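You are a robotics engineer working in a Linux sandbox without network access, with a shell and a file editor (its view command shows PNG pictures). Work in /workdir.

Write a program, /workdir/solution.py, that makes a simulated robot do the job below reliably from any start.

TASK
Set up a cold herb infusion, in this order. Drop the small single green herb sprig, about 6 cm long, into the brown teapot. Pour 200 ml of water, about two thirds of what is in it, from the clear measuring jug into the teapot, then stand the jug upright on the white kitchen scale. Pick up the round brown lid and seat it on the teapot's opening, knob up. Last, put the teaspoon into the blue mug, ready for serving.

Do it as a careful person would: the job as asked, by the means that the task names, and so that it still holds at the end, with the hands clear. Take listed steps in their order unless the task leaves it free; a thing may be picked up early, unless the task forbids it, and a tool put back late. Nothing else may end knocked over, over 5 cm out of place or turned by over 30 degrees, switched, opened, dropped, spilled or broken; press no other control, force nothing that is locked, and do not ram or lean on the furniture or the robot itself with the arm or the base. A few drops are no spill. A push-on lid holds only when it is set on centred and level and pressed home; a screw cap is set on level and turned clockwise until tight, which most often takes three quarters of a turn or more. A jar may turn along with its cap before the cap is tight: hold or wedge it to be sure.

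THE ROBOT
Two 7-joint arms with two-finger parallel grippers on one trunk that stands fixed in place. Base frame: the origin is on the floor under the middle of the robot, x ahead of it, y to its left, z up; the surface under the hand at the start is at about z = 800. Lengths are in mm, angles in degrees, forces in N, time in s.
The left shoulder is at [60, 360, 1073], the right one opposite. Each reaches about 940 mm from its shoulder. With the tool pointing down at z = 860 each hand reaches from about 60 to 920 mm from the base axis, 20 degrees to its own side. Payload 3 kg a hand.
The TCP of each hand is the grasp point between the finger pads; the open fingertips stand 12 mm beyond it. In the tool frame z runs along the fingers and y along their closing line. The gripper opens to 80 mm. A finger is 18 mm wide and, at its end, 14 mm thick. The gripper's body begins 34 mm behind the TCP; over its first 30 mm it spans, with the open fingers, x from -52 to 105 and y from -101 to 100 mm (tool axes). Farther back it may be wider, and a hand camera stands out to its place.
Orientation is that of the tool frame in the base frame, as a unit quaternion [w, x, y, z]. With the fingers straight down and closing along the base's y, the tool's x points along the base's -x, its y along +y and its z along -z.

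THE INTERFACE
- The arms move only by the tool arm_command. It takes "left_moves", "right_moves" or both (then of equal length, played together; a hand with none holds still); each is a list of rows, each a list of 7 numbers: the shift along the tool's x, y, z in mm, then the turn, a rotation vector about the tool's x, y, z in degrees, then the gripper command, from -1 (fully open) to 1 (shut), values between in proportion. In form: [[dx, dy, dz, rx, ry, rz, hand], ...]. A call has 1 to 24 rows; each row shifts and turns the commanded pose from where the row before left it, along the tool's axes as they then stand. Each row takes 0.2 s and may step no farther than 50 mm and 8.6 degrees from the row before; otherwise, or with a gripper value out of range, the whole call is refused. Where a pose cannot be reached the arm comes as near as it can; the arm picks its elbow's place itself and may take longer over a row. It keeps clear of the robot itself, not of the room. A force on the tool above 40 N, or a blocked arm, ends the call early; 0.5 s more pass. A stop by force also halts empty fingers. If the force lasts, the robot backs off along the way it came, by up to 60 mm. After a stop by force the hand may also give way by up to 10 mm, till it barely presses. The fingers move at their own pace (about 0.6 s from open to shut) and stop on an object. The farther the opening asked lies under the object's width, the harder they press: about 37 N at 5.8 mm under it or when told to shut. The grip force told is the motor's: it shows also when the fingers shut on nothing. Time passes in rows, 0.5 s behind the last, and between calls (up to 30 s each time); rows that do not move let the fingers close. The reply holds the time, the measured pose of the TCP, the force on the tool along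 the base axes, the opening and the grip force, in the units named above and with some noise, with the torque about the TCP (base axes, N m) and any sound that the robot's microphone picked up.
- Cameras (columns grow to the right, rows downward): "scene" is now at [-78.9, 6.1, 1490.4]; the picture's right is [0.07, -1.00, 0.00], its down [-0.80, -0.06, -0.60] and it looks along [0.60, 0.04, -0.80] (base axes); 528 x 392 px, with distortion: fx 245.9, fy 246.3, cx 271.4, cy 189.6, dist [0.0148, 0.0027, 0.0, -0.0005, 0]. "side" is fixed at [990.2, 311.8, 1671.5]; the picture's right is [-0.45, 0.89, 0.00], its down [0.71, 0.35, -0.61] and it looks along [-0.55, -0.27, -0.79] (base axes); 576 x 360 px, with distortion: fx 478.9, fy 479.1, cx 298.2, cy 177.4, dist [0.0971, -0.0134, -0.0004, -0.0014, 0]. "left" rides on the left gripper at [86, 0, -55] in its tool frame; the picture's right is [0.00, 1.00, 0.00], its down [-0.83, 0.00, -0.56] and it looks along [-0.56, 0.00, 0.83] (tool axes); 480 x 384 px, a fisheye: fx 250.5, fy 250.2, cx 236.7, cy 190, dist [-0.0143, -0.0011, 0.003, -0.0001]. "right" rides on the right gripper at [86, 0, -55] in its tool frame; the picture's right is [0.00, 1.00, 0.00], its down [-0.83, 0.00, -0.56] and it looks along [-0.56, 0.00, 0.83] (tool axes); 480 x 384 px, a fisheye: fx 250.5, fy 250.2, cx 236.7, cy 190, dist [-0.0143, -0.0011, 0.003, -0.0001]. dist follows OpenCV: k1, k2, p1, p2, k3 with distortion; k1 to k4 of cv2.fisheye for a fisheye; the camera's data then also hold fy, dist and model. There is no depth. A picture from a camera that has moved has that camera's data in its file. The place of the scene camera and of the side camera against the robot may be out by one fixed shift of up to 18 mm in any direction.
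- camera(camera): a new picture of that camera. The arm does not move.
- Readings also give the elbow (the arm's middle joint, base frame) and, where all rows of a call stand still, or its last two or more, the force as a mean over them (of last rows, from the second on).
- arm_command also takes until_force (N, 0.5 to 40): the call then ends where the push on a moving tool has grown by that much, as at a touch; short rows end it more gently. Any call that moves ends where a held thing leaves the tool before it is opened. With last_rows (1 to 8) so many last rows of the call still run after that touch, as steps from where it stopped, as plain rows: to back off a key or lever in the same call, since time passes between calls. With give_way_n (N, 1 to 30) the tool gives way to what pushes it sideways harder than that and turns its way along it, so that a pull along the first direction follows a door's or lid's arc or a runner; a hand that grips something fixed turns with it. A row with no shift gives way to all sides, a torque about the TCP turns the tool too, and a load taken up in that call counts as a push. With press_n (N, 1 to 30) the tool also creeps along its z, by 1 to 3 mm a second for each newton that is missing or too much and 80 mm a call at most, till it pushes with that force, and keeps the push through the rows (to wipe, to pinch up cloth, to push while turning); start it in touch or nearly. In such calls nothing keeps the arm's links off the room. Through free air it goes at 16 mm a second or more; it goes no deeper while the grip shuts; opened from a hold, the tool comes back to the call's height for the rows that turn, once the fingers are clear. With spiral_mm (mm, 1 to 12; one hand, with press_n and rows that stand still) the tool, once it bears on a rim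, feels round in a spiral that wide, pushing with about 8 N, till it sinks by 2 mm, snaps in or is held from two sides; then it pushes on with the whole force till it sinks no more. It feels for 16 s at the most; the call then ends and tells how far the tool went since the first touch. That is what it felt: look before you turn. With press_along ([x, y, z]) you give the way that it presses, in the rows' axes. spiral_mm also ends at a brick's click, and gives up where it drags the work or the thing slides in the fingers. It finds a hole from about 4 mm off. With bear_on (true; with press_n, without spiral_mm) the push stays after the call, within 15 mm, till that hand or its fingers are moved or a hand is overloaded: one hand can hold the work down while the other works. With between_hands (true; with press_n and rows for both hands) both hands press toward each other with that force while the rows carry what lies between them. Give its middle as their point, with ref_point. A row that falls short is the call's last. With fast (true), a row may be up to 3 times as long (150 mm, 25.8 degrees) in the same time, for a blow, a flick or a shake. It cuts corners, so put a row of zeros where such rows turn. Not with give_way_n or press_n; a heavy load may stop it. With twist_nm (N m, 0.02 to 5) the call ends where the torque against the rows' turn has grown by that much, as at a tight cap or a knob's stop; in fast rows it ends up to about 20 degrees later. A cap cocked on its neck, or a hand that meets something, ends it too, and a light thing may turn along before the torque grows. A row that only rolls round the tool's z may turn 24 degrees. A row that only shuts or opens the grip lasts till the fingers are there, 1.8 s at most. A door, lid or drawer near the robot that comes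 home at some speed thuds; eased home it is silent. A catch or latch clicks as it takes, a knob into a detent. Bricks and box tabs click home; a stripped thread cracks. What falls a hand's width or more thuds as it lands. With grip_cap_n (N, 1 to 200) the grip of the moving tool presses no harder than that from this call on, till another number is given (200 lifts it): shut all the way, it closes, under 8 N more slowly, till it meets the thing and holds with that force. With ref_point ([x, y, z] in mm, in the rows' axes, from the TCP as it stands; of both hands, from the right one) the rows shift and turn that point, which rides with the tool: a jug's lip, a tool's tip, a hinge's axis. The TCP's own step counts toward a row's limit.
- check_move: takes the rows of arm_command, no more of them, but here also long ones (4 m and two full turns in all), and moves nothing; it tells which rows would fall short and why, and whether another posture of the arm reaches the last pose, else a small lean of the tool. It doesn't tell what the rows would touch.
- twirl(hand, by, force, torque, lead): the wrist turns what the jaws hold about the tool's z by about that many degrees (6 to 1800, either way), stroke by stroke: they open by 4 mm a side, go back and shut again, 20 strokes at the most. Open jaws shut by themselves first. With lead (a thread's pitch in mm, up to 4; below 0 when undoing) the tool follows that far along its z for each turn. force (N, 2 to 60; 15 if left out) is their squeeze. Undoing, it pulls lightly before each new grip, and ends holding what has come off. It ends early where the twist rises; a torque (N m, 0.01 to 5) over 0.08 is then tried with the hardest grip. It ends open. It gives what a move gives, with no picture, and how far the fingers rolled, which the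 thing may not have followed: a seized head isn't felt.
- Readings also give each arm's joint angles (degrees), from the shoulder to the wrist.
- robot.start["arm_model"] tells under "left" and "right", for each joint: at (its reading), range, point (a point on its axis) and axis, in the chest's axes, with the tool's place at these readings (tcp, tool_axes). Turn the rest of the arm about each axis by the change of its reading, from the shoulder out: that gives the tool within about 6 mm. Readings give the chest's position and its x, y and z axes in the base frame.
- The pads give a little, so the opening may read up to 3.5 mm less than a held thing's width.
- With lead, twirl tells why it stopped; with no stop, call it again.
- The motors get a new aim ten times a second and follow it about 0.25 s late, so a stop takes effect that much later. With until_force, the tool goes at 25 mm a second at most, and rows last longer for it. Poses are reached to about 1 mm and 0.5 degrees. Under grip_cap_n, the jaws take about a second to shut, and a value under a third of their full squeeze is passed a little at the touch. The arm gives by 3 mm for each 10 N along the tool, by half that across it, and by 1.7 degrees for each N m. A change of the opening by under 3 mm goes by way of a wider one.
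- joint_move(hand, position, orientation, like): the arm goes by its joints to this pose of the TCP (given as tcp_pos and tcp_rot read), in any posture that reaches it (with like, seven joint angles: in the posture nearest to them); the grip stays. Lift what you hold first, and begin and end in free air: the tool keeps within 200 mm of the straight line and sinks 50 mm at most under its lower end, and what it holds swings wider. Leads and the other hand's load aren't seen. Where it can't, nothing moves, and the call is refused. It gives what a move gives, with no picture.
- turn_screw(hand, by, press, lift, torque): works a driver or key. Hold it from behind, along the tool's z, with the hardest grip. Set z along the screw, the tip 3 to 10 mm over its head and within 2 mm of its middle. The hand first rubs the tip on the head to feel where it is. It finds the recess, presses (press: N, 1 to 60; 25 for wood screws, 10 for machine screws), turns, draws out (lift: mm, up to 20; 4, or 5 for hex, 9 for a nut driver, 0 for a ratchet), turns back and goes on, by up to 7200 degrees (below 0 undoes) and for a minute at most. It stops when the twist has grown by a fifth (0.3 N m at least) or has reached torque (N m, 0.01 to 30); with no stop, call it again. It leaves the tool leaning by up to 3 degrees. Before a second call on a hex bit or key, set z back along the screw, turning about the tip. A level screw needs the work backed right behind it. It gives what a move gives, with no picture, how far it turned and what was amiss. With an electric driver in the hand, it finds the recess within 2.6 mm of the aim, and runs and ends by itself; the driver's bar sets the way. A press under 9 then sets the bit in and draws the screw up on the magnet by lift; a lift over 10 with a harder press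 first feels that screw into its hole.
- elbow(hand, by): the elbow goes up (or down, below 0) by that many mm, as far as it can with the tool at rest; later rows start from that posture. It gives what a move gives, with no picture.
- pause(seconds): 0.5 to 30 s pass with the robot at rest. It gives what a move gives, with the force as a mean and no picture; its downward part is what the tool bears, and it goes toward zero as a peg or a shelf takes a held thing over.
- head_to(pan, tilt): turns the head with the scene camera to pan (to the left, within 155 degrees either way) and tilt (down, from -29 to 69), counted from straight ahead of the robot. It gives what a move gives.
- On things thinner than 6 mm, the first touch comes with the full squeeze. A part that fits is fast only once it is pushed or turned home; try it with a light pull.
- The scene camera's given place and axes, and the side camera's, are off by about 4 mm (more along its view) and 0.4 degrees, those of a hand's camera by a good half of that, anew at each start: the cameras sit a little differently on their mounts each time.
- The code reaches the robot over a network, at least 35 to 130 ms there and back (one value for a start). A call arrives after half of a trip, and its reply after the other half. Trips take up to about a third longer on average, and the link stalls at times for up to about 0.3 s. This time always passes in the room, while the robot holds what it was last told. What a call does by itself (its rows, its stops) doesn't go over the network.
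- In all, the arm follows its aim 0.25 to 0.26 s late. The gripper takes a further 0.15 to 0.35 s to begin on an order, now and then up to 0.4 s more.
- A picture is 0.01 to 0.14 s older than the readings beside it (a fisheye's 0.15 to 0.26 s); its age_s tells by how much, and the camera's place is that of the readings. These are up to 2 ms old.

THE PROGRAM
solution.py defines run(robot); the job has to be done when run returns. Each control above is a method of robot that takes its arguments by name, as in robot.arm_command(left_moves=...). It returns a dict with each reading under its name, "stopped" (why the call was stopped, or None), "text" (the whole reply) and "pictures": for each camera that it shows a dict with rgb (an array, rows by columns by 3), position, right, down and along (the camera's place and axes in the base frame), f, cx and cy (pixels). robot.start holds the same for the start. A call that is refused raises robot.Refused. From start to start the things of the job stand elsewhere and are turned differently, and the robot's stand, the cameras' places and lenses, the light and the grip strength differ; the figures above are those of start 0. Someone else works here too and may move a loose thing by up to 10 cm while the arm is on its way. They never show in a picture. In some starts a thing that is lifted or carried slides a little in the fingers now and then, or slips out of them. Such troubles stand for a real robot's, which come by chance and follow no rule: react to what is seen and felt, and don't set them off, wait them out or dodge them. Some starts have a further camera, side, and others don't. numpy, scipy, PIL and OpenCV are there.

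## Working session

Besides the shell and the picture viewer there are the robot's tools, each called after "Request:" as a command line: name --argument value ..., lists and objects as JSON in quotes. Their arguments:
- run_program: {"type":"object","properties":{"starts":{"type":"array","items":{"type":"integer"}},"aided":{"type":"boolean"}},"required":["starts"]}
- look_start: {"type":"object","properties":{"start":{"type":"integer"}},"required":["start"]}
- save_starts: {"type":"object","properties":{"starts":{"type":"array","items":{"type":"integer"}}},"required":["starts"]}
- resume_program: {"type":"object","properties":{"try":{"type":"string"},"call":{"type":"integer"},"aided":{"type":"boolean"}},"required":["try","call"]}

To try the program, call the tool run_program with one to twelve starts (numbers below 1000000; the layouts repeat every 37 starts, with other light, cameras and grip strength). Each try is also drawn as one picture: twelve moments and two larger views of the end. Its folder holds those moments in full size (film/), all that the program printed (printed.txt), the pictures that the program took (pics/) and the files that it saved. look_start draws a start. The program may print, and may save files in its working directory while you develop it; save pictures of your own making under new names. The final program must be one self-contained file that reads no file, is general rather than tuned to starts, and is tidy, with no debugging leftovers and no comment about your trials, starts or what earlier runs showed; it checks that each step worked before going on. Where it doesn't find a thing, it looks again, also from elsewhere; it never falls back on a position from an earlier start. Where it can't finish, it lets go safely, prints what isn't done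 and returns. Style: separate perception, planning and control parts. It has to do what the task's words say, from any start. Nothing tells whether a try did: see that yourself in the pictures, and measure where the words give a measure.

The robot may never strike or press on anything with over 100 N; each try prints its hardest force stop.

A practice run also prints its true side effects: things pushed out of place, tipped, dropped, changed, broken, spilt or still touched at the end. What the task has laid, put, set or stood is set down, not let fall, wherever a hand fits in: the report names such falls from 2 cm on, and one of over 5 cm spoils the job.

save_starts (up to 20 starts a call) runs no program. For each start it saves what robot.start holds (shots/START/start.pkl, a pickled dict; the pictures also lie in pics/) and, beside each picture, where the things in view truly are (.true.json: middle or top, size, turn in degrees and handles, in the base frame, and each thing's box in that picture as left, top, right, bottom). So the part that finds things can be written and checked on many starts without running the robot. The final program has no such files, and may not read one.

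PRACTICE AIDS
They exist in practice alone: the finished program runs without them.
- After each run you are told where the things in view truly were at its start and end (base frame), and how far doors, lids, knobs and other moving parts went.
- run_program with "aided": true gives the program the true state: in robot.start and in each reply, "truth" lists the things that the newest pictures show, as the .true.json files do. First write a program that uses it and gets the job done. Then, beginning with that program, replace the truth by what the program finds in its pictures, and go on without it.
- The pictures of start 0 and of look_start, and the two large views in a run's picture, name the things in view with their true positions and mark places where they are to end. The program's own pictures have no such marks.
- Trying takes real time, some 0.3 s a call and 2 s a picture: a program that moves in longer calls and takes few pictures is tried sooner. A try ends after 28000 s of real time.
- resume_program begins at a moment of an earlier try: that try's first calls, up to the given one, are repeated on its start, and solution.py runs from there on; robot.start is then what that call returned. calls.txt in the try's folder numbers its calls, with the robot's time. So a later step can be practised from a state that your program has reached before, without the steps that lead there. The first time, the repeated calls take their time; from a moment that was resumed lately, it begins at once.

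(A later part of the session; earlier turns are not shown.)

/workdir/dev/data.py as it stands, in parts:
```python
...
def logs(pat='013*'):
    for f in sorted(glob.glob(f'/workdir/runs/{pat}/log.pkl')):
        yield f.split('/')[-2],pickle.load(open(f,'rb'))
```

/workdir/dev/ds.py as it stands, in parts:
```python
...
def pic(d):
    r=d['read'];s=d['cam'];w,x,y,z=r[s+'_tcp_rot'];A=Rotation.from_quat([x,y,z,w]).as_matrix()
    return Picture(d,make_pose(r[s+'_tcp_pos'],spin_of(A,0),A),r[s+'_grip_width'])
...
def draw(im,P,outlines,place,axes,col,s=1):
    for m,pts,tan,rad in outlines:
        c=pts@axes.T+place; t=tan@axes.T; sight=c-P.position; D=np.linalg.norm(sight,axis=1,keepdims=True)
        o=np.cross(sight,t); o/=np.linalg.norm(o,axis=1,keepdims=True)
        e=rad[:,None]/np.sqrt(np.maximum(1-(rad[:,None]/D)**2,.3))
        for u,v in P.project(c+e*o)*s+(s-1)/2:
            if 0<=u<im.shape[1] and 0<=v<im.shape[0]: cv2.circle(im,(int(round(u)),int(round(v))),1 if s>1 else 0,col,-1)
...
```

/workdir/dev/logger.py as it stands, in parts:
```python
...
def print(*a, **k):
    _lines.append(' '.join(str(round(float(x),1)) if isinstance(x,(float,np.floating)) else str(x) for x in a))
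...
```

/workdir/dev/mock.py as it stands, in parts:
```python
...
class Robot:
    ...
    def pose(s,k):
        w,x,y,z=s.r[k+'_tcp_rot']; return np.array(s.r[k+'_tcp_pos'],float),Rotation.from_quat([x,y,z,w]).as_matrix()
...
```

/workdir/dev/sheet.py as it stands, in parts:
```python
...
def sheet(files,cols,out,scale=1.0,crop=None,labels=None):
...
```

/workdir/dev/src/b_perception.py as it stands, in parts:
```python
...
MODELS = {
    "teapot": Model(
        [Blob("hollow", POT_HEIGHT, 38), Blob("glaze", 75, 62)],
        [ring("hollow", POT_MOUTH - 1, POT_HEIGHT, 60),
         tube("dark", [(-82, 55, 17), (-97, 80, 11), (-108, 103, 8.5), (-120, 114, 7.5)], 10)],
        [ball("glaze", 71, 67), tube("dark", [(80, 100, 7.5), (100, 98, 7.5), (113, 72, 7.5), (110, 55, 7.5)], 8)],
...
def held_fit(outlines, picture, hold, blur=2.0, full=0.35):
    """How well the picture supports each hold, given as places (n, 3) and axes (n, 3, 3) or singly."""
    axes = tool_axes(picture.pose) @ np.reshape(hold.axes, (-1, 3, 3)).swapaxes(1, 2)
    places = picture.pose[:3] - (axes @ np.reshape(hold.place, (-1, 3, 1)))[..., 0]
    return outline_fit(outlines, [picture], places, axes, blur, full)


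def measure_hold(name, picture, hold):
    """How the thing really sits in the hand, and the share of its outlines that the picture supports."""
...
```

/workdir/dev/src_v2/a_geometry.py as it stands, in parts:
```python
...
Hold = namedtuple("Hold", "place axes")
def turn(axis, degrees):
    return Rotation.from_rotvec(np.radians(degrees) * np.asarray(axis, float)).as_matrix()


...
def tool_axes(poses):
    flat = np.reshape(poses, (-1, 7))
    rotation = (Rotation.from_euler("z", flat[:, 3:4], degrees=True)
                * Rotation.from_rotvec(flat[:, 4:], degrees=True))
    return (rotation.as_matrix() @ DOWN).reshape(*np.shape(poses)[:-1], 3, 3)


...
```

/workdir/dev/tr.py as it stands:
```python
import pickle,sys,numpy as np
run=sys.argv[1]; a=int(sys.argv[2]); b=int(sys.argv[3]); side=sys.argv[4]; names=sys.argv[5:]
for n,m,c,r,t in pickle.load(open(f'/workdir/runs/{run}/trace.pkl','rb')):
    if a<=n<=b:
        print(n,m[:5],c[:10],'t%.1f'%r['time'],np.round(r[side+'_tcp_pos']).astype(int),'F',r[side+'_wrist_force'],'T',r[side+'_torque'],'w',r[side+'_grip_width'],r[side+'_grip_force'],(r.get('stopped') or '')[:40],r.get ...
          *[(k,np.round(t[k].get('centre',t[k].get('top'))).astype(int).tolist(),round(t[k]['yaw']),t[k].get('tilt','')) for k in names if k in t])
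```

Request:
run_program --starts '[12,1,28,29,16,19,26,31,32,35]' --aided true

```text
start 12: the program ran to its end; ended at 542 s after 311 calls; force stops 0; side effects: none; picture: runs/019_start12/film.png
truly, at the start (base frame, mm): marjoram sprig middle [478.0, 75.0, 806.0], turned 38.0 degrees; teapot middle [696.0, 0.0, 859.0], turned 0.0 degrees; measuring jug middle [526.0, 207.0, 872.0], turned -166.0 degrees; kitchen scale pan top [578.0, 400.0, 818.0], turned -90.0 degrees; teapot lid middle [485.0, -34.0, 820.0], turned -22.0 degrees; teaspoon middle [498.0, -263.0, 807.0], turned 31.0 degrees; mug middle [676.0, -264.0, 847.0], turned 54.0 degrees; kitchen scale tare button middle [474.0, 345.0, 819.0], slid to -0.0 (shut 0.0, open 2.0); kitchen scale middle [560.0, 400.0, 809.0], turned -90.0 degrees; bottle cap middle [758.0, 405.0, 913.0], turned 3.0 degrees; lemon sign middle [844.0, 260.0, 928.0], turned -84.0 degrees; rose jar clasp middle [804.0, 162.0, 910.0], turned to 9.0 degrees (shut 184.0, open 9.0); bottle cap middle [803.0, 349.0, 913.0], turned 162.0 degrees; dropper cap middle [755.0, 447.0, 875.0], turned -117.0 degrees; bottle cap middle [797.0, 391.0, 894.0], turned 108.0 degrees
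truly, at the end (base frame, mm): marjoram sprig middle [602.0, 191.0, 806.0], turned 86.0 degrees; teapot middle [696.0, 0.0, 859.0], turned 0.0 degrees; measuring jug middle [526.0, 207.0, 872.0], turned -166.0 degrees; kitchen scale pan top [578.0, 400.0, 818.0], turned -90.0 degrees; teapot lid middle [485.0, -34.0, 820.0], turned -22.0 degrees; teaspoon middle [498.0, -263.0, 807.0], turned 31.0 degrees; mug middle [676.0, -264.0, 847.0], turned 54.0 degrees; kitchen scale tare button middle [474.0, 345.0, 819.0], slid to -0.0 (shut 0.0, open 2.0); bottle cap middle [758.0, 405.0, 913.0], turned 3.0 degrees; kitchen scale middle [560.0, 400.0, 809.0], turned -90.0 degrees; dropper cap middle [755.0, 447.0, 875.0], turned -117.0 degrees; flour scoop middle [610.0, -455.0, 821.0], turned 174.0 degrees; dropper cap middle [783.0, 472.0, 875.0], turned -134.0 degrees; dropper cap middle [795.0, 430.0, 875.0], turned 73.0 degrees; bottle cap middle [803.0, 349.0, 913.0], turned 162.0 degrees; bottle cap middle [797.0, 391.0, 894.0], turned 108.0 degrees
truly, parts that move: kitchen scale tare button slides from 0 (shut) to 2 (open) mm: -0 at the start, -0 to -0 on the way, -0 at the end; rose jar clasp turns from 184 (shut) to 9 (open) degrees: 9 at the start, 9 to 9 on the way, 9 at the end; chamomile jar clasp turns from 184 (shut) to 9 (open) degrees: 9 at the start, 9 to 9 on the way, 9 at the end; rose jar lid turns from 0 (shut) to 221 (open) degrees: 221 at the start, 221 to 221 on the way, 221 at the end; bottle drawer slides from 0 (shut) to 310 (open) mm: 0 at the start, 0 to 0 on the way, 0 at the end
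Setback: the sprig is no longer in the hand. | Setback: there is no room to grasp the sprig. | Setback: there is no room to grasp the sprig. | Setback: there is no room to grasp the sprig. | Setback: there is no room to grasp the sprig. | Setback: there is no room to grasp the sprig. | Setback: there is no room to grasp the sprig. | Setback: there is no room to grasp the sprig. | Stopping: 8 attempts did not do it. Not done: the sprig into the teapot; 200 ml of water into the teapot and the jug onto the scale; the lid onto the teapot; the teaspoon into the mug.

start 1: the program ran to its end; ended at 428 s after 233 calls; force stops 0; side effects: none; picture: runs/019_start1/film.png
truly, at the start (base frame, mm): marjoram sprig middle [450.0, 165.0, 806.0], turned 50.0 degrees; teapot middle [646.0, 0.0, 859.0], turned 0.0 degrees; measuring jug middle [625.0, 169.0, 872.0], turned 180.0 degrees; kitchen scale pan top [528.0, 400.0, 818.0], turned -90.0 degrees; teapot lid middle [414.0, -7.0, 820.0], turned 2.0 degrees; teaspoon middle [434.0, -205.0, 807.0], turned -84.0 degrees; mug middle [538.0, -278.0, 847.0], turned 53.0 degrees; lemon sign middle [794.0, 260.0, 928.0], turned -84.0 degrees; rose jar clasp middle [754.0, 162.0, 910.0], turned to 9.0 degrees (shut 184.0, open 9.0); rose sign middle [833.0, 173.0, 929.0], turned -90.0 degrees; bottle cap middle [753.0, 349.0, 913.0], turned 162.0 degrees; bottle cap middle [707.0, 405.0, 913.0], turned 3.0 degrees; bottle cap middle [747.0, 391.0, 894.0], turned 108.0 degrees; dropper cap middle [795.0, 348.0, 875.0], turned 160.0 degrees; lemon jar middle [791.0, 265.0, 876.0], turned -90.0 degrees; dropper cap middle [705.0, 447.0, 875.0], turned -117.0 degrees
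truly, at the end (base frame, mm): marjoram sprig middle [627.0, -12.0, 834.0], turned 45.0 degrees; teapot middle [646.0, 0.0, 859.0], turned 0.0 degrees; measuring jug middle [522.0, 394.0, 890.0], turned -129.0 degrees; kitchen scale pan top [528.0, 400.0, 818.0], turned -90.0 degrees; teapot lid middle [648.0, 0.0, 929.0], turned 4.0 degrees; teaspoon middle [525.0, -281.0, 866.0], turned -93.0 degrees; mug middle [538.0, -278.0, 847.0], turned 53.0 degrees; bottle cap middle [707.0, 405.0, 913.0], turned 3.0 degrees; dropper cap middle [705.0, 447.0, 875.0], turned -117.0 degrees; kitchen scale middle [510.0, 400.0, 809.0], turned -90.0 degrees; dropper cap middle [733.0, 473.0, 875.0], turned -134.0 degrees; flour scoop middle [560.0, -455.0, 821.0], turned 174.0 degrees; kitchen scale tare button middle [424.0, 345.0, 819.0], slid to -0.0 (shut 0.0, open 2.0); bottle cap middle [753.0, 349.0, 913.0], turned 162.0 degrees; dropper cap middle [745.0, 430.0, 875.0], turned 73.0 degrees; bottle cap middle [747.0, 391.0, 894.0], turned 108.0 degrees
truly, parts that move: rose jar clasp turns from 184 (shut) to 9 (open) degrees: 9 at the start, 9 to 9 on the way, 9 at the end; kitchen scale tare button slides from 0 (shut) to 2 (open) mm: -0 at the start, -0 to -0 on the way, -0 at the end; chamomile jar clasp turns from 184 (shut) to 9 (open) degrees: 9 at the start, 9 to 9 on the way, 9 at the end; rose jar lid turns from 0 (shut) to 221 (open) degrees: 221 at the start, 221 to 221 on the way, 221 at the end; bottle drawer slides from 0 (shut) to 310 (open) mm: 0 at the start, 0 to 0 on the way, 0 at the end; packing drawer slides from 0 (shut) to 310 (open) mm: 0 at the start, 0 to 0 on the way, 0 at the end
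The scale shows 259 g: about 201 ml have left the jug. | All four steps are done.

start 28: the program ran to its end; ended at 503 s after 276 calls; force stops 0; side effects: none; picture: runs/019_start28/film.png
truly, at the start (base frame, mm): marjoram sprig middle [456.0, 108.0, 806.0], turned 79.0 degrees; teapot middle [646.0, 50.0, 859.0], turned 0.0 degrees; measuring jug middle [450.0, 251.0, 872.0], turned -87.0 degrees; kitchen scale pan top [528.0, 450.0, 818.0], turned -90.0 degrees; teapot lid middle [432.0, -17.0, 820.0], turned 73.0 degrees; teaspoon middle [562.0, -193.0, 807.0], turned -179.0 degrees; mug middle [554.0, -291.0, 847.0], turned -7.0 degrees; lemon sign middle [794.0, 310.0, 928.0], turned -84.0 degrees; bottle cap middle [708.0, 455.0, 913.0], turned 3.0 degrees; bottle cap middle [753.0, 399.0, 913.0], turned 162.0 degrees; bottle cap middle [747.0, 441.0, 894.0], turned 108.0 degrees; dropper cap middle [705.0, 497.0, 875.0], turned -117.0 degrees; rose jar clasp middle [754.0, 212.0, 910.0], turned to 9.0 degrees (shut 184.0, open 9.0); dropper cap middle [745.0, 480.0, 875.0], turned 73.0 degrees; rose sign middle [833.0, 222.0, 929.0], turned -90.0 degrees; dropper cap middle [795.0, 398.0, 875.0], turned 160.0 degrees
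truly, at the end (base frame, mm): marjoram sprig middle [635.0, 27.0, 834.0], turned -67.0 degrees; teapot middle [646.0, 50.0, 859.0], turned 0.0 degrees; measuring jug middle [531.0, 433.0, 890.0], turned -84.0 degrees; kitchen scale pan top [528.0, 450.0, 818.0], turned -90.0 degrees; teapot lid middle [650.0, 50.0, 929.0], turned 73.0 degrees; teaspoon middle [524.0, -290.0, 866.0], turned 0.0 degrees; mug middle [554.0, -291.0, 847.0], turned -7.0 degrees; bottle cap middle [708.0, 455.0, 913.0], turned 3.0 degrees; dropper cap middle [705.0, 497.0, 875.0], turned -117.0 degrees; kitchen scale middle [510.0, 450.0, 809.0], turned -90.0 degrees; kitchen scale tare button middle [424.0, 395.0, 819.0], slid to -0.0 (shut 0.0, open 2.0); flour scoop middle [560.0, -405.0, 821.0], turned 174.0 degrees; bottle cap middle [753.0, 399.0, 913.0], turned 162.0 degrees; bottle cap middle [747.0, 441.0, 894.0], turned 108.0 degrees; dropper cap middle [745.0, 480.0, 875.0], turned 73.0 degrees; dropper cap middle [733.0, 522.0, 875.0], turned -134.0 degrees
truly, parts that move: rose jar clasp turns from 184 (shut) to 9 (open) degrees: 9 at the start, 9 to 9 on the way, 9 at the end; kitchen scale tare button slides from 0 (shut) to 2 (open) mm: -0 at the start, -0 to -0 on the way, -0 at the end; chamomile jar clasp turns from 184 (shut) to 9 (open) degrees: 9 at the start, 9 to 9 on the way, 9 at the end; rose jar lid turns from 0 (shut) to 221 (open) degrees: 221 at the start, 221 to 221 on the way, 221 at the end; bottle drawer slides from 0 (shut) to 310 (open) mm: 0 at the start, 0 to 0 on the way, 0 at the end; packing drawer slides from 0 (shut) to 310 (open) mm: 0 at the start, 0 to 0 on the way, 0 at the end
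The scale shows 259 g: about 201 ml have left the jug. | All four steps are done.

start 29: the program ran to its end; ended at 536 s after 280 calls; force stops 0; side effects: none; picture: runs/019_start29/film.png
truly, at the start (base frame, mm): marjoram sprig middle [355.0, 164.0, 806.0], turned -136.0 degrees; teapot middle [596.0, 50.0, 859.0], turned 0.0 degrees; measuring jug middle [587.0, 258.0, 872.0], turned 17.0 degrees; kitchen scale pan top [478.0, 450.0, 818.0], turned -90.0 degrees; teapot lid middle [384.0, 36.0, 820.0], turned -149.0 degrees; teaspoon middle [466.0, -163.0, 807.0], turned 46.0 degrees; mug middle [575.0, -293.0, 847.0], turned -12.0 degrees; lemon sign middle [744.0, 310.0, 928.0], turned -84.0 degrees; rose jar clasp middle [704.0, 212.0, 910.0], turned to 9.0 degrees (shut 184.0, open 9.0); rose sign middle [783.0, 223.0, 929.0], turned -90.0 degrees; bottle cap middle [703.0, 399.0, 913.0], turned 162.0 degrees; bottle cap middle [657.0, 455.0, 913.0], turned 3.0 degrees; bottle cap middle [697.0, 441.0, 894.0], turned 108.0 degrees; ramekin middle [710.0, -200.0, 823.0], turned -90.0 degrees; dropper cap middle [655.0, 497.0, 875.0], turned -117.0 degrees; dropper cap middle [745.0, 398.0, 875.0], turned 160.0 degrees
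truly, at the end (base frame, mm): marjoram sprig middle [615.0, 29.0, 834.0], turned -87.0 degrees; teapot middle [596.0, 50.0, 859.0], turned 0.0 degrees; measuring jug middle [490.0, 436.0, 890.0], turned -68.0 degrees; kitchen scale pan top [478.0, 450.0, 818.0], turned -90.0 degrees; teapot lid middle [600.0, 50.0, 929.0], turned -149.0 degrees; teaspoon middle [551.0, -274.0, 868.0], turned -56.0 degrees; mug middle [575.0, -293.0, 847.0], turned -12.0 degrees; bottle cap middle [657.0, 455.0, 913.0], turned 3.0 degrees; dropper cap middle [655.0, 497.0, 875.0], turned -117.0 degrees; bottle cap middle [703.0, 399.0, 913.0], turned 162.0 degrees; bottle cap middle [697.0, 441.0, 894.0], turned 108.0 degrees; lemon sign middle [744.0, 310.0, 928.0], turned -84.0 degrees; dropper cap middle [695.0, 480.0, 875.0], turned 73.0 degrees; dropper cap middle [683.0, 523.0, 875.0], turned -134.0 degrees; flour scoop middle [510.0, -405.0, 821.0], turned 174.0 degrees; oil bottle middle [657.0, 455.0, 863.0], turned 3.0 degrees
truly, parts that move: rose jar clasp turns from 184 (shut) to 9 (open) degrees: 9 at the start, 9 to 9 on the way, 9 at the end; kitchen scale tare button slides from 0 (shut) to 2 (open) mm: -0 at the start, -0 to -0 on the way, -0 at the end; chamomile jar clasp turns from 184 (shut) to 9 (open) degrees: 9 at the start, 9 to 9 on the way, 9 at the end; rose jar lid turns from 0 (shut) to 221 (open) degrees: 221 at the start, 221 to 221 on the way, 221 at the end; bottle drawer slides from 0 (shut) to 310 (open) mm: 0 at the start, 0 to 0 on the way, 0 at the end; packing drawer slides from 0 (shut) to 310 (open) mm: 0 at the start, 0 to 0 on the way, 0 at the end
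The scale shows 260 g: about 200 ml have left the jug. | All four steps are done.

start 16: the program ran to its end; ended at 453 s after 253 calls; force stops 0; side effects: measuring jug tipped; spilled 294 ml or g; measuring jug was dropped, not set down; teapot lid was dragged, not carried; something was spilt; picture: runs/019_start16/film.png
truly, at the start (base frame, mm): marjoram sprig middle [450.0, 34.0, 806.0], turned 92.0 degrees; teapot middle [646.0, -50.0, 859.0], turned 0.0 degrees; measuring jug middle [581.0, 131.0, 872.0], turned 80.0 degrees; kitchen scale pan top [528.0, 350.0, 818.0], turned -90.0 degrees; teapot lid middle [439.0, -69.0, 820.0], turned -170.0 degrees; teaspoon middle [562.0, -230.0, 807.0], turned -179.0 degrees; mug middle [465.0, -339.0, 847.0], turned 21.0 degrees; ramekin middle [760.0, -300.0, 823.0], turned -90.0 degrees; flour scoop middle [560.0, -505.0, 821.0], turned 174.0 degrees; bottle cap middle [900.0, -370.0, 906.0], turned -90.0 degrees; lemon sign middle [794.0, 210.0, 928.0], turned -84.0 degrees; rose jar clasp middle [754.0, 112.0, 910.0], turned to 9.0 degrees (shut 184.0, open 9.0); dip dish middle [770.0, -430.0, 815.0], turned -90.0 degrees
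truly, at the end (base frame, mm): marjoram sprig middle [652.0, -49.0, 814.0], turned 148.0 degrees; teapot middle [646.0, -50.0, 859.0], turned 0.0 degrees; measuring jug middle [517.0, 546.0, 851.0], turned 36.0 degrees; kitchen scale pan top [528.0, 350.0, 818.0], turned -90.0 degrees; teapot lid middle [424.0, -128.0, 820.0], turned -172.0 degrees; teaspoon middle [562.0, -230.0, 807.0], turned -180.0 degrees; mug middle [465.0, -339.0, 847.0], turned 21.0 degrees; bottle cap middle [707.0, 355.0, 913.0], turned 3.0 degrees; dropper cap middle [705.0, 397.0, 875.0], turned -117.0 degrees; dropper cap middle [733.0, 423.0, 875.0], turned -134.0 degrees; kitchen scale middle [510.0, 350.0, 809.0], turned -90.0 degrees; dropper cap middle [745.0, 380.0, 875.0], turned 73.0 degrees; flour scoop middle [560.0, -505.0, 821.0], turned 174.0 degrees; bottle cap middle [747.0, 341.0, 894.0], turned 108.0 degrees; kitchen scale tare button middle [424.0, 295.0, 819.0], slid to -0.0 (shut 0.0, open 2.0); bottle cap middle [753.0, 299.0, 913.0], turned 162.0 degrees
truly, parts that move: rose jar clasp turns from 184 (shut) to 9 (open) degrees: 9 at the start, 9 to 9 on the way, 9 at the end; kitchen scale tare button slides from 0 (shut) to 2 (open) mm: -0 at the start, -0 to -0 on the way, -0 at the end; chamomile jar clasp turns from 184 (shut) to 9 (open) degrees: 9 at the start, 9 to 9 on the way, 9 at the end; lavender jar clasp turns from 184 (shut) to 9 (open) degrees: 9 at the start, 9 to 9 on the way, 9 at the end; bottle drawer slides from 0 (shut) to 310 (open) mm: 0 at the start, 0 to 0 on the way, 0 at the end; rose jar lid turns from 0 (shut) to 221 (open) degrees: 221 at the start, 221 to 221 on the way, 221 at the end; bottle stopper turns from 0 (shut) to 115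 (open) degrees: 0 at the start, 0 to 0 on the way, 0 at the end; wire lever turns from 34 (shut) to 0 (open) degrees: 0 at the start, 0 to 0 on the way, 0 at the end
Setback: the fingers missed the sprig: they shut to 0.3 mm. | Setback: the fingers missed the sprig: they shut to 0.1 mm. | Setback: the jug is no longer in the hand. | Stopping: cannot find the jug. Not done: 200 ml of water into the teapot and the jug onto the scale; the lid onto the teapot; the teaspoon into the mug.

start 19: the program ran to its end; ended at 498 s after 274 calls; force stops 0; side effects: none; picture: runs/019_start19/film.png
truly, at the start (base frame, mm): marjoram sprig middle [407.0, 137.0, 806.0], turned -85.0 degrees; teapot middle [646.0, 0.0, 859.0], turned 0.0 degrees; measuring jug middle [617.0, 181.0, 872.0], turned -78.0 degrees; kitchen scale pan top [528.0, 400.0, 818.0], turned -90.0 degrees; teapot lid middle [451.0, 7.0, 820.0], turned 15.0 degrees; teaspoon middle [660.0, -233.0, 807.0], turned 94.0 degrees; mug middle [486.0, -282.0, 847.0], turned -88.0 degrees; lemon sign middle [794.0, 260.0, 928.0], turned -84.0 degrees; bottle cap middle [708.0, 405.0, 913.0], turned 3.0 degrees; rose jar clasp middle [754.0, 162.0, 910.0], turned to 9.0 degrees (shut 184.0, open 9.0); bottle cap middle [753.0, 349.0, 913.0], turned 162.0 degrees; kitchen scale tare button middle [424.0, 345.0, 819.0], slid to -0.0 (shut 0.0, open 2.0); rose sign middle [833.0, 172.0, 929.0], turned -90.0 degrees; kitchen scale middle [510.0, 400.0, 809.0], turned -90.0 degrees; bottle cap middle [747.0, 391.0, 894.0], turned 108.0 degrees; dropper cap middle [705.0, 447.0, 875.0], turned -117.0 degrees
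truly, at the end (base frame, mm): marjoram sprig middle [628.0, -20.0, 834.0], turned -28.0 degrees; teapot middle [646.0, 0.0, 859.0], turned 0.0 degrees; measuring jug middle [537.0, 412.0, 890.0], turned 68.0 degrees; kitchen scale pan top [528.0, 400.0, 818.0], turned -90.0 degrees; teapot lid middle [650.0, -1.0, 929.0], turned 29.0 degrees; teaspoon middle [494.0, -270.0, 866.0], turned 136.0 degrees; mug middle [486.0, -282.0, 847.0], turned -88.0 degrees; bottle cap middle [708.0, 405.0, 913.0], turned 3.0 degrees; dropper cap middle [705.0, 447.0, 875.0], turned -117.0 degrees; kitchen scale middle [510.0, 400.0, 809.0], turned -90.0 degrees; flour scoop middle [560.0, -455.0, 821.0], turned 174.0 degrees; dropper cap middle [733.0, 472.0, 875.0], turned -134.0 degrees; kitchen scale tare button middle [424.0, 345.0, 819.0], slid to -0.0 (shut 0.0, open 2.0); bottle cap middle [753.0, 349.0, 913.0], turned 162.0 degrees; dropper cap middle [745.0, 430.0, 875.0], turned 73.0 degrees; bottle cap middle [747.0, 391.0, 894.0], turned 108.0 degrees
truly, parts that move: rose jar clasp turns from 184 (shut) to 9 (open) degrees: 9 at the start, 9 to 9 on the way, 9 at the end; kitchen scale tare button slides from 0 (shut) to 2 (open) mm: -0 at the start, -0 to -0 on the way, -0 at the end; chamomile jar clasp turns from 184 (shut) to 9 (open) degrees: 9 at the start, 9 to 9 on the way, 9 at the end; rose jar lid turns from 0 (shut) to 221 (open) degrees: 221 at the start, 221 to 221 on the way, 221 at the end; bottle drawer slides from 0 (shut) to 310 (open) mm: 0 at the start, 0 to 0 on the way, 0 at the end; packing drawer slides from 0 (shut) to 310 (open) mm: 0 at the start, 0 to 0 on the way, 0 at the end
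The scale shows 261 g: about 199 ml have left the jug. | All four steps are done.

start 26: the program ran to its end; ended at 590 s after 319 calls; force stops 0; side effects: none; picture: runs/019_start26/film.png
truly, at the start (base frame, mm): marjoram sprig middle [401.0, 145.0, 806.0], turned 143.0 degrees; teapot middle [646.0, 50.0, 859.0], turned 0.0 degrees; measuring jug middle [632.0, 252.0, 872.0], turned -15.0 degrees; kitchen scale pan top [528.0, 450.0, 818.0], turned -90.0 degrees; teapot lid middle [404.0, -17.0, 820.0], turned -180.0 degrees; teaspoon middle [431.0, -237.0, 807.0], turned -92.0 degrees; mug middle [541.0, -126.0, 847.0], turned 33.0 degrees; lemon sign middle [794.0, 310.0, 928.0], turned -84.0 degrees; bottle cap middle [708.0, 455.0, 913.0], turned 3.0 degrees; bottle cap middle [753.0, 399.0, 913.0], turned 162.0 degrees; rose jar clasp middle [754.0, 212.0, 910.0], turned to 9.0 degrees (shut 184.0, open 9.0); rose sign middle [833.0, 222.0, 929.0], turned -90.0 degrees; bottle cap middle [747.0, 441.0, 894.0], turned 108.0 degrees; dropper cap middle [705.0, 497.0, 875.0], turned -117.0 degrees; dropper cap middle [795.0, 398.0, 875.0], turned 160.0 degrees; dropper cap middle [745.0, 480.0, 875.0], turned 73.0 degrees
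truly, at the end (base frame, mm): marjoram sprig middle [625.0, 49.0, 834.0], turned 180.0 degrees; teapot middle [646.0, 50.0, 859.0], turned 0.0 degrees; measuring jug middle [536.0, 430.0, 890.0], turned -81.0 degrees; kitchen scale pan top [528.0, 450.0, 818.0], turned -90.0 degrees; teapot lid middle [649.0, 49.0, 929.0], turned -180.0 degrees; teaspoon middle [529.0, -124.0, 867.0], turned -103.0 degrees; mug middle [541.0, -126.0, 847.0], turned 33.0 degrees; bottle cap middle [708.0, 455.0, 913.0], turned 3.0 degrees; dropper cap middle [705.0, 497.0, 875.0], turned -117.0 degrees; kitchen scale middle [510.0, 450.0, 809.0], turned -90.0 degrees; kitchen scale tare button middle [424.0, 395.0, 819.0], slid to -0.0 (shut 0.0, open 2.0); bottle cap middle [753.0, 399.0, 913.0], turned 162.0 degrees; flour scoop middle [560.0, -405.0, 821.0], turned 174.0 degrees; bottle cap middle [747.0, 441.0, 894.0], turned 108.0 degrees; dropper cap middle [745.0, 480.0, 875.0], turned 73.0 degrees; dropper cap middle [733.0, 522.0, 875.0], turned -134.0 degrees
truly, parts that move: rose jar clasp turns from 184 (shut) to 9 (open) degrees: 9 at the start, 9 to 9 on the way, 9 at the end; kitchen scale tare button slides from 0 (shut) to 2 (open) mm: -0 at the start, -0 to -0 on the way, -0 at the end; chamomile jar clasp turns from 184 (shut) to 9 (open) degrees: 9 at the start, 9 to 9 on the way, 9 at the end; rose jar lid turns from 0 (shut) to 221 (open) degrees: 221 at the start, 221 to 221 on the way, 221 at the end; bottle drawer slides from 0 (shut) to 310 (open) mm: 0 at the start, 0 to 0 on the way, 0 at the end; packing drawer slides from 0 (shut) to 310 (open) mm: 0 at the start, 0 to 0 on the way, 0 at the end
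Setback: the sprig is 87 mm from where it was. | The scale shows 262 g: about 198 ml have left the jug. | All four steps are done.

start 31: the program ran to its end; ended at 418 s after 235 calls; force stops 0; side effects: none; picture: runs/019_start31/film.png
truly, at the start (base frame, mm): marjoram sprig middle [493.0, 147.0, 806.0], turned 106.0 degrees; teapot middle [696.0, 0.0, 859.0], turned 0.0 degrees; measuring jug middle [663.0, 197.0, 872.0], turned -95.0 degrees; kitchen scale pan top [578.0, 400.0, 818.0], turned -90.0 degrees; teapot lid middle [506.0, -54.0, 820.0], turned -170.0 degrees; teaspoon middle [503.0, -155.0, 807.0], turned -8.0 degrees; mug middle [521.0, -290.0, 847.0], turned 48.0 degrees; lemon sign middle [844.0, 260.0, 928.0], turned -84.0 degrees; rose jar clasp middle [804.0, 162.0, 910.0], turned to 9.0 degrees (shut 184.0, open 9.0); rose sign middle [883.0, 173.0, 929.0], turned -90.0 degrees; bottle cap middle [803.0, 349.0, 913.0], turned 162.0 degrees; bottle cap middle [757.0, 405.0, 913.0], turned 3.0 degrees; bottle cap middle [797.0, 391.0, 894.0], turned 108.0 degrees; dropper cap middle [845.0, 348.0, 875.0], turned 160.0 degrees; dropper cap middle [755.0, 447.0, 875.0], turned -117.0 degrees; lemon jar middle [841.0, 265.0, 876.0], turned -90.0 degrees
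truly, at the end (base frame, mm): marjoram sprig middle [707.0, 4.0, 834.0], turned 52.0 degrees; teapot middle [696.0, 0.0, 859.0], turned 0.0 degrees; measuring jug middle [577.0, 387.0, 890.0], turned -108.0 degrees; kitchen scale pan top [578.0, 400.0, 818.0], turned -90.0 degrees; teapot lid middle [700.0, -1.0, 929.0], turned -170.0 degrees; teaspoon middle [496.0, -303.0, 866.0], turned 0.0 degrees; mug middle [521.0, -290.0, 847.0], turned 47.0 degrees; kitchen scale tare button middle [474.0, 345.0, 819.0], slid to -0.0 (shut 0.0, open 2.0); kitchen scale middle [560.0, 400.0, 809.0], turned -90.0 degrees; bottle cap middle [757.0, 405.0, 913.0], turned 3.0 degrees; dropper cap middle [755.0, 447.0, 875.0], turned -117.0 degrees; flour scoop middle [610.0, -455.0, 821.0], turned 174.0 degrees; dropper cap middle [783.0, 473.0, 875.0], turned -134.0 degrees; dropper cap middle [795.0, 430.0, 875.0], turned 73.0 degrees; bottle cap middle [803.0, 349.0, 913.0], turned 162.0 degrees; bottle cap middle [797.0, 391.0, 894.0], turned 108.0 degrees
truly, parts that move: rose jar clasp turns from 184 (shut) to 9 (open) degrees: 9 at the start, 9 to 9 on the way, 9 at the end; kitchen scale tare button slides from 0 (shut) to 2 (open) mm: -0 at the start, -0 to -0 on the way, -0 at the end; chamomile jar clasp turns from 184 (shut) to 9 (open) degrees: 9 at the start, 9 to 9 on the way, 9 at the end; rose jar lid turns from 0 (shut) to 221 (open) degrees: 221 at the start, 221 to 221 on the way, 221 at the end; bottle drawer slides from 0 (shut) to 310 (open) mm: 0 at the start, 0 to 0 on the way, 0 at the end; packing drawer slides from 0 (shut) to 310 (open) mm: 0 at the start, 0 to 0 on the way, 0 at the end
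The scale shows 259 g: about 201 ml have left the jug. | All four steps are done.

start 32: the program ran to its end; ended at 637 s after 374 calls; force stops 0; side effects: teaspoon on the floor; picture: runs/019_start32/film.png
truly, at the start (base frame, mm): marjoram sprig middle [454.0, 80.0, 806.0], turned 114.0 degrees; teapot middle [696.0, 50.0, 859.0], turned 0.0 degrees; measuring jug middle [651.0, 213.0, 872.0], turned 170.0 degrees; kitchen scale pan top [578.0, 450.0, 818.0], turned -90.0 degrees; teapot lid middle [488.0, -18.0, 820.0], turned 3.0 degrees; teaspoon middle [603.0, -180.0, 807.0], turned 117.0 degrees; mug middle [492.0, -212.0, 847.0], turned 95.0 degrees; flour scoop middle [610.0, -405.0, 821.0], turned 174.0 degrees; lemon sign middle [844.0, 310.0, 928.0], turned -84.0 degrees; rose jar clasp middle [804.0, 212.0, 910.0], turned to 9.0 degrees (shut 184.0, open 9.0); ramekin middle [810.0, -200.0, 823.0], turned -90.0 degrees
truly, at the end (base frame, mm): marjoram sprig middle [696.0, 78.0, 834.0], turned 11.0 degrees; teapot middle [697.0, 50.0, 859.0], turned -1.0 degrees; measuring jug middle [576.0, 434.0, 890.0], turned -120.0 degrees; kitchen scale pan top [578.0, 450.0, 818.0], turned -90.0 degrees; teapot lid middle [699.0, 49.0, 929.0], turned -25.0 degrees; teaspoon middle [766.0, -98.0, 8.0], turned -69.0 degrees; mug middle [492.0, -212.0, 847.0], turned 95.0 degrees; kitchen scale tare button middle [474.0, 395.0, 819.0], slid to -0.0 (shut 0.0, open 2.0); kitchen scale middle [560.0, 450.0, 809.0], turned -90.0 degrees; bottle cap middle [758.0, 455.0, 913.0], turned 3.0 degrees; flour scoop middle [610.0, -405.0, 821.0], turned 174.0 degrees; dropper cap middle [755.0, 497.0, 875.0], turned -117.0 degrees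; bottle cap middle [803.0, 399.0, 913.0], turned 162.0 degrees; bottle cap middle [797.0, 441.0, 894.0], turned 108.0 degrees; dropper cap middle [783.0, 522.0, 875.0], turned -134.0 degrees; dropper cap middle [795.0, 480.0, 875.0], turned 73.0 degrees
truly, parts that move: rose jar clasp turns from 184 (shut) to 9 (open) degrees: 9 at the start, 9 to 9 on the way, 9 at the end; kitchen scale tare button slides from 0 (shut) to 2 (open) mm: -0 at the start, -0 to -0 on the way, -0 at the end; chamomile jar clasp turns from 184 (shut) to 9 (open) degrees: 9 at the start, 9 to 9 on the way, 9 at the end; rose jar lid turns from 0 (shut) to 221 (open) degrees: 221 at the start, 221 to 221 on the way, 221 at the end; bottle drawer slides from 0 (shut) to 310 (open) mm: 0 at the start, 0 to 0 on the way, 0 at the end; packing drawer slides from 0 (shut) to 310 (open) mm: 0 at the start, 0 to 0 on the way, 0 at the end
The scale shows 256 g: about 204 ml have left the jug. | Setback: the fingers missed the spoon: they shut to 1.9 mm. | Stopping: cannot find the spoon. Not done: the teaspoon into the mug.

start 35: the program ran to its end; ended at 513 s after 280 calls; force stops 0; side effects: none; picture: runs/019_start35/film.png
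truly, at the start (base frame, mm): marjoram sprig middle [466.0, 140.0, 806.0], turned 162.0 degrees; teapot middle [696.0, 0.0, 859.0], turned 0.0 degrees; measuring jug middle [616.0, 204.0, 872.0], turned -21.0 degrees; kitchen scale pan top [578.0, 400.0, 818.0], turned -90.0 degrees; teapot lid middle [470.0, -46.0, 820.0], turned -115.0 degrees; teaspoon middle [641.0, -241.0, 807.0], turned -50.0 degrees; mug middle [489.0, -272.0, 847.0], turned 137.0 degrees; lemon sign middle [844.0, 260.0, 928.0], turned -84.0 degrees; bottle cap middle [758.0, 405.0, 913.0], turned 3.0 degrees; bottle cap middle [803.0, 349.0, 913.0], turned 162.0 degrees; rose jar clasp middle [804.0, 162.0, 910.0], turned to 9.0 degrees (shut 184.0, open 9.0); rose sign middle [883.0, 172.0, 929.0], turned -90.0 degrees; bottle cap middle [797.0, 391.0, 894.0], turned 108.0 degrees; dropper cap middle [755.0, 447.0, 875.0], turned -117.0 degrees; dropper cap middle [845.0, 348.0, 875.0], turned 160.0 degrees; dropper cap middle [795.0, 430.0, 875.0], turned 73.0 degrees
truly, at the end (base frame, mm): marjoram sprig middle [708.0, -3.0, 834.0], turned 17.0 degrees; teapot middle [696.0, 0.0, 859.0], turned 0.0 degrees; measuring jug middle [574.0, 386.0, 890.0], turned -107.0 degrees; kitchen scale pan top [578.0, 400.0, 818.0], turned -90.0 degrees; teapot lid middle [698.0, -2.0, 929.0], turned -115.0 degrees; teaspoon middle [502.0, -272.0, 866.0], turned -105.0 degrees; mug middle [489.0, -272.0, 847.0], turned 137.0 degrees; kitchen scale tare button middle [474.0, 345.0, 819.0], slid to -0.0 (shut 0.0, open 2.0); kitchen scale middle [560.0, 400.0, 809.0], turned -90.0 degrees; bottle cap middle [758.0, 405.0, 913.0], turned 3.0 degrees; flour scoop middle [610.0, -455.0, 821.0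], turned 174.0 degrees; dropper cap middle [755.0, 447.0, 875.0], turned -117.0 degrees; dropper cap middle [783.0, 472.0, 875.0], turned -134.0 degrees; dropper cap middle [795.0, 430.0, 875.0], turned 73.0 degrees; bottle cap middle [803.0, 349.0, 913.0], turned 162.0 degrees; bottle cap middle [797.0, 391.0, 894.0], turned 108.0 degrees
truly, parts that move: rose jar clasp turns from 184 (shut) to 9 (open) degrees: 9 at the start, 9 to 9 on the way, 9 at the end; kitchen scale tare button slides from 0 (shut) to 2 (open) mm: -0 at the start, -0 to -0 on the way, -0 at the end; chamomile jar clasp turns from 184 (shut) to 9 (open) degrees: 9 at the start, 9 to 9 on the way, 9 at the end; rose jar lid turns from 0 (shut) to 221 (open) degrees: 221 at the start, 221 to 221 on the way, 221 at the end; bottle drawer slides from 0 (shut) to 310 (open) mm: 0 at the start, 0 to 0 on the way, 0 at the end; packing drawer slides from 0 (shut) to 310 (open) mm: 0 at the start, 0 to 0 on the way, 0 at the end
The scale shows 261 g: about 199 ml have left the jug. | All four steps are done.
```

```bash
cd /workdir/dev
t(){ python3 tr.py "$@" | grep -v "pause\|joint" | sed 's/arm_c play//; s/stopped in row//' | cut -c1-175; }; echo 12; t 019_start12 36 43 left sprig; echo 16; grep -v "^# best" ../runs/019_start16/out.txt | cut -c1-130; grep "^# best" ../runs/019_start16/out.txt | cut -c1-80; t 019_start16 185 203 left jug; echo 32; tail -12 ../runs/019_start32/out.txt | cut -c1-120
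```

```text
12
37  t77.1 [477  75 837] F [0.5, -0.1, -0.4] T [-0.03, 0.0, 0.02] w 54.0 0.0   ('sprig', [478, 75, 806], 38, 3)
38  t81.9 [476  75 818] F [-0.5, 0.5, -0.6] T [-0.02, 0.0, 0.02] w 54.0 0.1   ('sprig', [478, 75, 806], 38, 3)
39  t83.5 [476  75 818] F [-0.5, 0.3, -0.5] T [0.01, -0.03, 0.01] w 27.1 28.9   ('sprig', [477, 76, 806], 38, 3)
40  t85.2 [477  75 876] F [0.4, -0.4, 0.8] T [0.0, 0.05, 0.02] w 27.1 28.7   ('sprig', [478, 76, 865], 38, 3)
41  t87.0 [ 474   76 1016] F [-0.2, 0.1, -0.5] T [0.01, 0.03, 0.02] w 27.1 29.1   ('sprig', [475, 77, 1004], 38, 3)
42  t89.9 [ 640   20 1015] F [1.1, -0.4, 0.0] T [0.0, 0.06, 0.02] w 0.2 22.0  11 (left hand): the held  thud ('sprig', [602, 191, 806], 86, 1)
43  t91.2 [ 640   18 1114] F [0.1, -0.2, -0.5] T [0.02, 0.06, 0.0] w 0.2 21.1   ('sprig', [602, 191, 806], 86, 3)
16
# touch pick False 0.0
Setback: the fingers missed the sprig: they shut to 0.3 mm.
# touch pick False 0.0
Setback: the fingers missed the sprig: they shut to 0.1 mm.
# touch pick False 0.0
# grasp sprig 27.4 28.0
# plan_pour az28 spin18 c38 dir50
# grasp jug 4.2 27.8
Setback: the jug is no longer in the hand.
  [199] stopped in row 1 (left hand): the held thing left the tool; the commanded pose is now the 
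Stopping: cannot find the jug. Not done: 200 ml of water into the teapot and the jug onto the scale; the lid onto the teapot; the 
# best_grasp left [451.  35. 816. -89.  -0.  15.   0.] m0.81 c7
# best_grasp left [451.  37. 814.  46.   0.   0.   0.] m0.96 c10
# best_grasp left [ 451.   36.  816. -102.    0.   15.   -0.] m0.45 c4
# best_grasp left [449.  39. 816. -27.   0. -15.   0.] m0.87 c15
# best_grasp left [449.  20. 816. -83.   0.  15.  -0.] m1.40 c12
# best_grasp left [449.  24. 816.  67.   0.  15.  -0.] m0.74 c7
# best_grasp left [450.  19. 816. -78.  -0.  15.   0.] m1.04 c8
# best_grasp left [ 450.   21.  814. -108.    0.    0.    0.] m0.75 c7
# best_grasp right [437.  25. 816. 147.  -0.  15.  -0.] m1.63 c17
# best_grasp left [439.  22. 816. -78.   0.  15.  -0.] m1.55 c17
# best_grasp right [438.  28. 816. 155.   0.  15.  -0.] m1.68 c17
# best_grasp right [439.  27. 814.  80.   0.   0.   0.] m1.04 c16
186  t354.3 [ 579  119 1078] F [-0.2, -0.5, 0.5] T [0.01, -0.02, 0.01] w 79.6 0.1   ('jug', [581, 131, 872], 80, 0)
187  t358.2 [ 579   83 1090] F [0.0, 0.4, -0.5] T [-0.01, 0.02, -0.02] w 79.6 0.0   ('jug', [581, 131, 872], 80, 0)
190  t365.3 [ 579  152 1091] F [0.0, 0.4, 0.7] T [-0.01, 0.0, -0.03] w 79.6 0.1   ('jug', [581, 131, 872], 80, 0)
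193  t372.1 [562 170 974] F [-0.4, 0.2, 0.5] T [-0.03, 0.0, -0.02] w 33.8 0.2   ('jug', [581, 131, 872], 80, 0)
196  t377.5 [561 170 914] F [-0.8, 0.5, -0.3] T [-0.01, -0.01, 0.02] w 33.8 0.1   ('jug', [581, 131, 872], 80, 0)
197  t379.1 [561 170 914] F [0.4, -0.6, 0.2] T [-0.08, 0.04, 0.14] w 4.2 27.8   ('jug', [580, 131, 873], 79, 0)
198  t382.4 [ 562  171 1068] F [1.3, 0.7, -0.1] T [0.01, 0.05, -0.01] w 0.0 21.3   ('jug', [498, 401, 907], 58, 64)
199  t383.2 [ 562  172 1068] F [0.4, -0.1, -0.4] T [0.0, -0.02, 0.0] w 0.0 21.9  1 (left hand): the held t  ('jug', [517, 547, 851], 36, 86)
202  t388.6 [ 489  290 1160] F [0.3, 0.4, -0.5] T [-0.01, 0.0, 0.03] w 79.5 0.0   ('jug', [517, 546, 851], 36, 86)
32
# touch pick True 0.6
# grasp spoon 6.9 31.0
# plan_rest [ 661. -276.  815.   -1.    0.   30.    0.]
# touch set_down True 7.2
# best_grasp right [ 646. -289.  817.   13.   -0.   30.   -0.] m1.87 c48
# best_grasp right [ 645. -289.  817.   13.    0.   30.    0.] m1.87 c48
# touch pick False 0.0
# grasp spoon 6.1 30.4
# measure_hold spoon d[-15.1   0.6   0. ] sw36 f0.72
# touch serve_spoon True 15.3
  [313] heard: thud
Stopping: cannot find the spoon. Not done: the teaspoon into the mug.
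```

```bash
cd /workdir/dev; t(){ python3 tr.py "$@" | grep -v "pause\|joint" | sed 's/arm_c play//; s/stopped in row//' | cut -c1-175; }; grep -n "" ../runs/019_start32/out.txt | sed -n 11,24p | cut -c1-110; t 019_start32 303 320 right spoon mug; cat exp.sh
```

```text
11:The scale shows 256 g: about 204 ml have left the jug.
12:# best_grasp right [488. -17. 838.   0.   0.   0.   0.] m1.88 c35
13:# best_grasp right [489. -18. 838.   0.   0.   0.   0.] m1.88 c35
14:# touch pick False 0.0
15:# grasp lid 18.9 30.7
16:# measure_hold lid d[-0.2 -1.2  0.9] sw0 f0.77
17:# touch seat_lid True 7.5
18:# best_grasp None
19:# best_grasp right [ 614. -200.  817.  -48.    0.   30.   -0.] m1.58 c18
20:# best_grasp right [ 615. -200.  817.  -48.   -0.   30.   -0.] m1.60 c20
21:# touch pick False 0.0
22:Setback: the fingers missed the spoon: they shut to 1.9 mm.
23:# best_grasp right [ 624. -193.  817.  -64.   -0.   36.   -0.] m0.46 c4
24:# best_grasp right [ 625. -192.  817.  -49.   -0.   30.   -0.] m1.58 c22
303  t551.3 [ 645 -287 1051] F [0.5, 0.6, -0.2] T [0.0, 0.01, 0.03] w 6.1 31.1   ('spoon', [620, -292, 1041], -170, 16) ('mug', [492, -212, 847], 95, 0)
304  t553.5 [ 515 -136 1050] F [0.5, -0.1, -0.1] T [0.0, -0.01, 0.02] w 6.1 30.9   ('spoon', [499, -140, 1029], -168, 35) ('mug', [492, -212, 847], 95, 0)
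309  t558.5 [ 503 -230 1027] F [0.0, 0.5, 0.1] T [0.0, -0.05, 0.01] w 6.1 30.7   ('spoon', [486, -233, 1005], -169, 36) ('mug', [492, -212, 847], 95, 0)
310  t562.3 [ 504 -228  947] F [0.6, 0.7, 0.0] T [0.01, 0.0, 0.01] w 6.0 30.8   ('spoon', [487, -232, 925], -169, 37) ('mug', [492, -212, 847], 95, 0)
311  t564.7 [ 503 -228  933] F [-0.2, 0.8, 0.0] T [0.0, -0.04, 0.0] w 1.9 30.8  9 (right hand): the force  ('spoon', [484, -230, 915], -176, 90) ('mug', [492, -212, 847], 95, 
312  t566.0 [ 503 -228  933] F [-0.7, 0.0, -0.1] T [-0.04, 0.01, 0.01] w 14.8 0.0   ('spoon', [464, -225, 898], -159, 32) ('mug', [492, -212, 847], 95, 0)
313  t568.4 [ 503 -228 1003] F [-0.8, -0.2, 0.5] T [-0.02, 0.02, 0.01] w 14.8 0.0  thud ('spoon', [766, -97, 7], -69, 178) ('mug', [492, -212, 847], 95, 0)
314  t569.3 [ 503 -229 1040] F [0.7, -0.9, -0.7] T [0.01, 0.01, 0.01] w 14.8 0.0   ('spoon', [766, -98, 8], -69, 176) ('mug', [492, -212, 847], 95, 0)
315  t570.9 [ 530 -222 1081] F [0.2, 0.0, 0.7] T [0.01, -0.01, -0.01] w 69.8 0.1   ('spoon', [766, -98, 8], -69, 176) ('mug', [492, -212, 847], 95, 0)
318  t574.6 [ 522 -256 1080] F [-0.5, -0.4, 0.2] T [0.01, 0.0, -0.01] w 69.8 0.1   ('spoon', [766, -98, 8], -69, 176) ('mug', [492, -212, 847], 95, 0)
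#!/bin/bash
# exp.sh file : aided build with run() replaced by the file
cd /workdir/dev
cat src/a_geometry.py aided_stub.py src/c_planning.py src/d_control.py $1 logger.py > ../solution.py; python3 -m py_compile ../solution.py
```

```bash
cd /workdir/dev; grep -h "measure_hold spoon\|touch serve_spoon" ../runs/01[789]*/out.txt | paste - - | sed 's/# measure_hold spoon//; s/# touch serve_spoon//'; cat > s1.py <<'E'
exec(open('ds.py').read())
import sys
def spoon_pics(pat):
    for run,L in logs(pat):
        tr=pickle.load(open('../runs/%s/trace.pkl'%run,'rb'))
        for d in L:
            if d['tags'][1]=='serve_spoon':
                g=[x for x in tr if x[0]<d['call'] and x[3]['right_grip_force']<5][-1]; r=g[3]; t=g[4]['spoon']
                w,x,y,z=r['right_tcp_rot'];A=Rotation.from_quat([x,y,z,w]).as_matrix(); back=turn(Z,-t['yaw'])
                yield run,d,pic(d),Hold(back@(np.array(r['right_tcp_pos'])-[*t['centre'][:2],800]),back@A)
def show(P,h,im,col,s):
    ax=tool_axes(P.pose)@h.axes.T; draw(im,P,MODELS['spoon'].sharp,P.pose[:3]-ax@h.place,ax,col,s)
if __name__=='__main__':
    ims=[]
    for run,d,P,h in spoon_pics(sys.argv[1]):
        seen,f=measure_hold('spoon',P,h); sw=Rotation.from_matrix(h.axes.T@seen.axes).as_rotvec(degrees=True)[1]
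        f0=held_fit(MODELS['spoon'].sharp,P,h)[0]
        print(run,(seen.place-h.place).round(1),round(sw),round(f,2),'nominal',round(f0,2))
        im=cv2.resize(d['rgb'],None,fx=2,fy=2); show(P,h,im,(0,255,255),2); show(P,seen,im,(255,0,255),2); ims.append(im[200:740,320:630])
    sheet(ims[-12:],6,'v.png')
E
python3 s1.py '01[789]*'
```

```text
 d[-0.6 -0.4  0. ] sw-0 f0.78	 False 0.0
 d[1.6 1.4 0. ] sw7 f0.92	 False 0.0
 d[-3.7  0.3  0. ] sw2 f0.60	 False 0.0
 d[0.3 1.5 0. ] sw-3 f0.71	 False 0.0
 d[-8.3 -1.5  0. ] sw8 f0.64	 False 0.0
 d[-2.   1.8  0. ] sw-0 f1.00	 False 0.0
 d[-1.  -3.5  0. ] sw-6 f0.41	 False 0.0
 d[-12.3   1.7   0. ] sw19 f0.80	 False 0.0
 d[-3.   0.3  0. ] sw2 f0.82	 False 0.0
 d[-1.5  2.6  0. ] sw-1 f0.60	 False 0.0
 d[0.8 1.2 0. ] sw-4 f0.71	 False 0.0
 d[-2.4 -0.9  0. ] sw0 f0.66	 False 0.0
 d[-15.1   0.6   0. ] sw36 f0.72	 True 15.3
 d[-1.4  1.2  0. ] sw1 f0.90	 False 0.0
017_start3 [-1.9 -1.5  0. ] 7 0.77 nominal 0.56
018_start17 [1.5 3.  0. ] 6 0.91 nominal 0.16
018_start24 [-4.9  0.4  0. ] 1 0.6 nominal 0.44
018_start29 [0.8 1.8 0. ] -3 0.72 nominal 0.49
018_start8 [-2.1 -3.2  0. ] 62 0.61 nominal 0.23
018_start9 [-0.3  3.3  0. ] -1 0.99 nominal 0.11
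019_start1 [-46.8   1.7   0. ] 30 0.35 nominal -0.0
019_start19 [-0.9  3.6  0. ] 11 0.78 nominal -0.05
019_start26 [-5.1  1.1  0. ] 2 0.82 nominal 0.59
019_start28 [-21.2   0.4   0. ] 25 0.35 nominal -0.07
019_start29 [-0.6  1.4  0. ] -2 0.72 nominal 0.59
019_start31 [-3.2 -3.1  0. ] 0 0.67 nominal 0.15
019_start32 [4.1 1.5 0. ] -5 0.74 nominal 0.37
019_start35 [-4.7  1.9  0. ] 1 0.87 nominal 0.44
```

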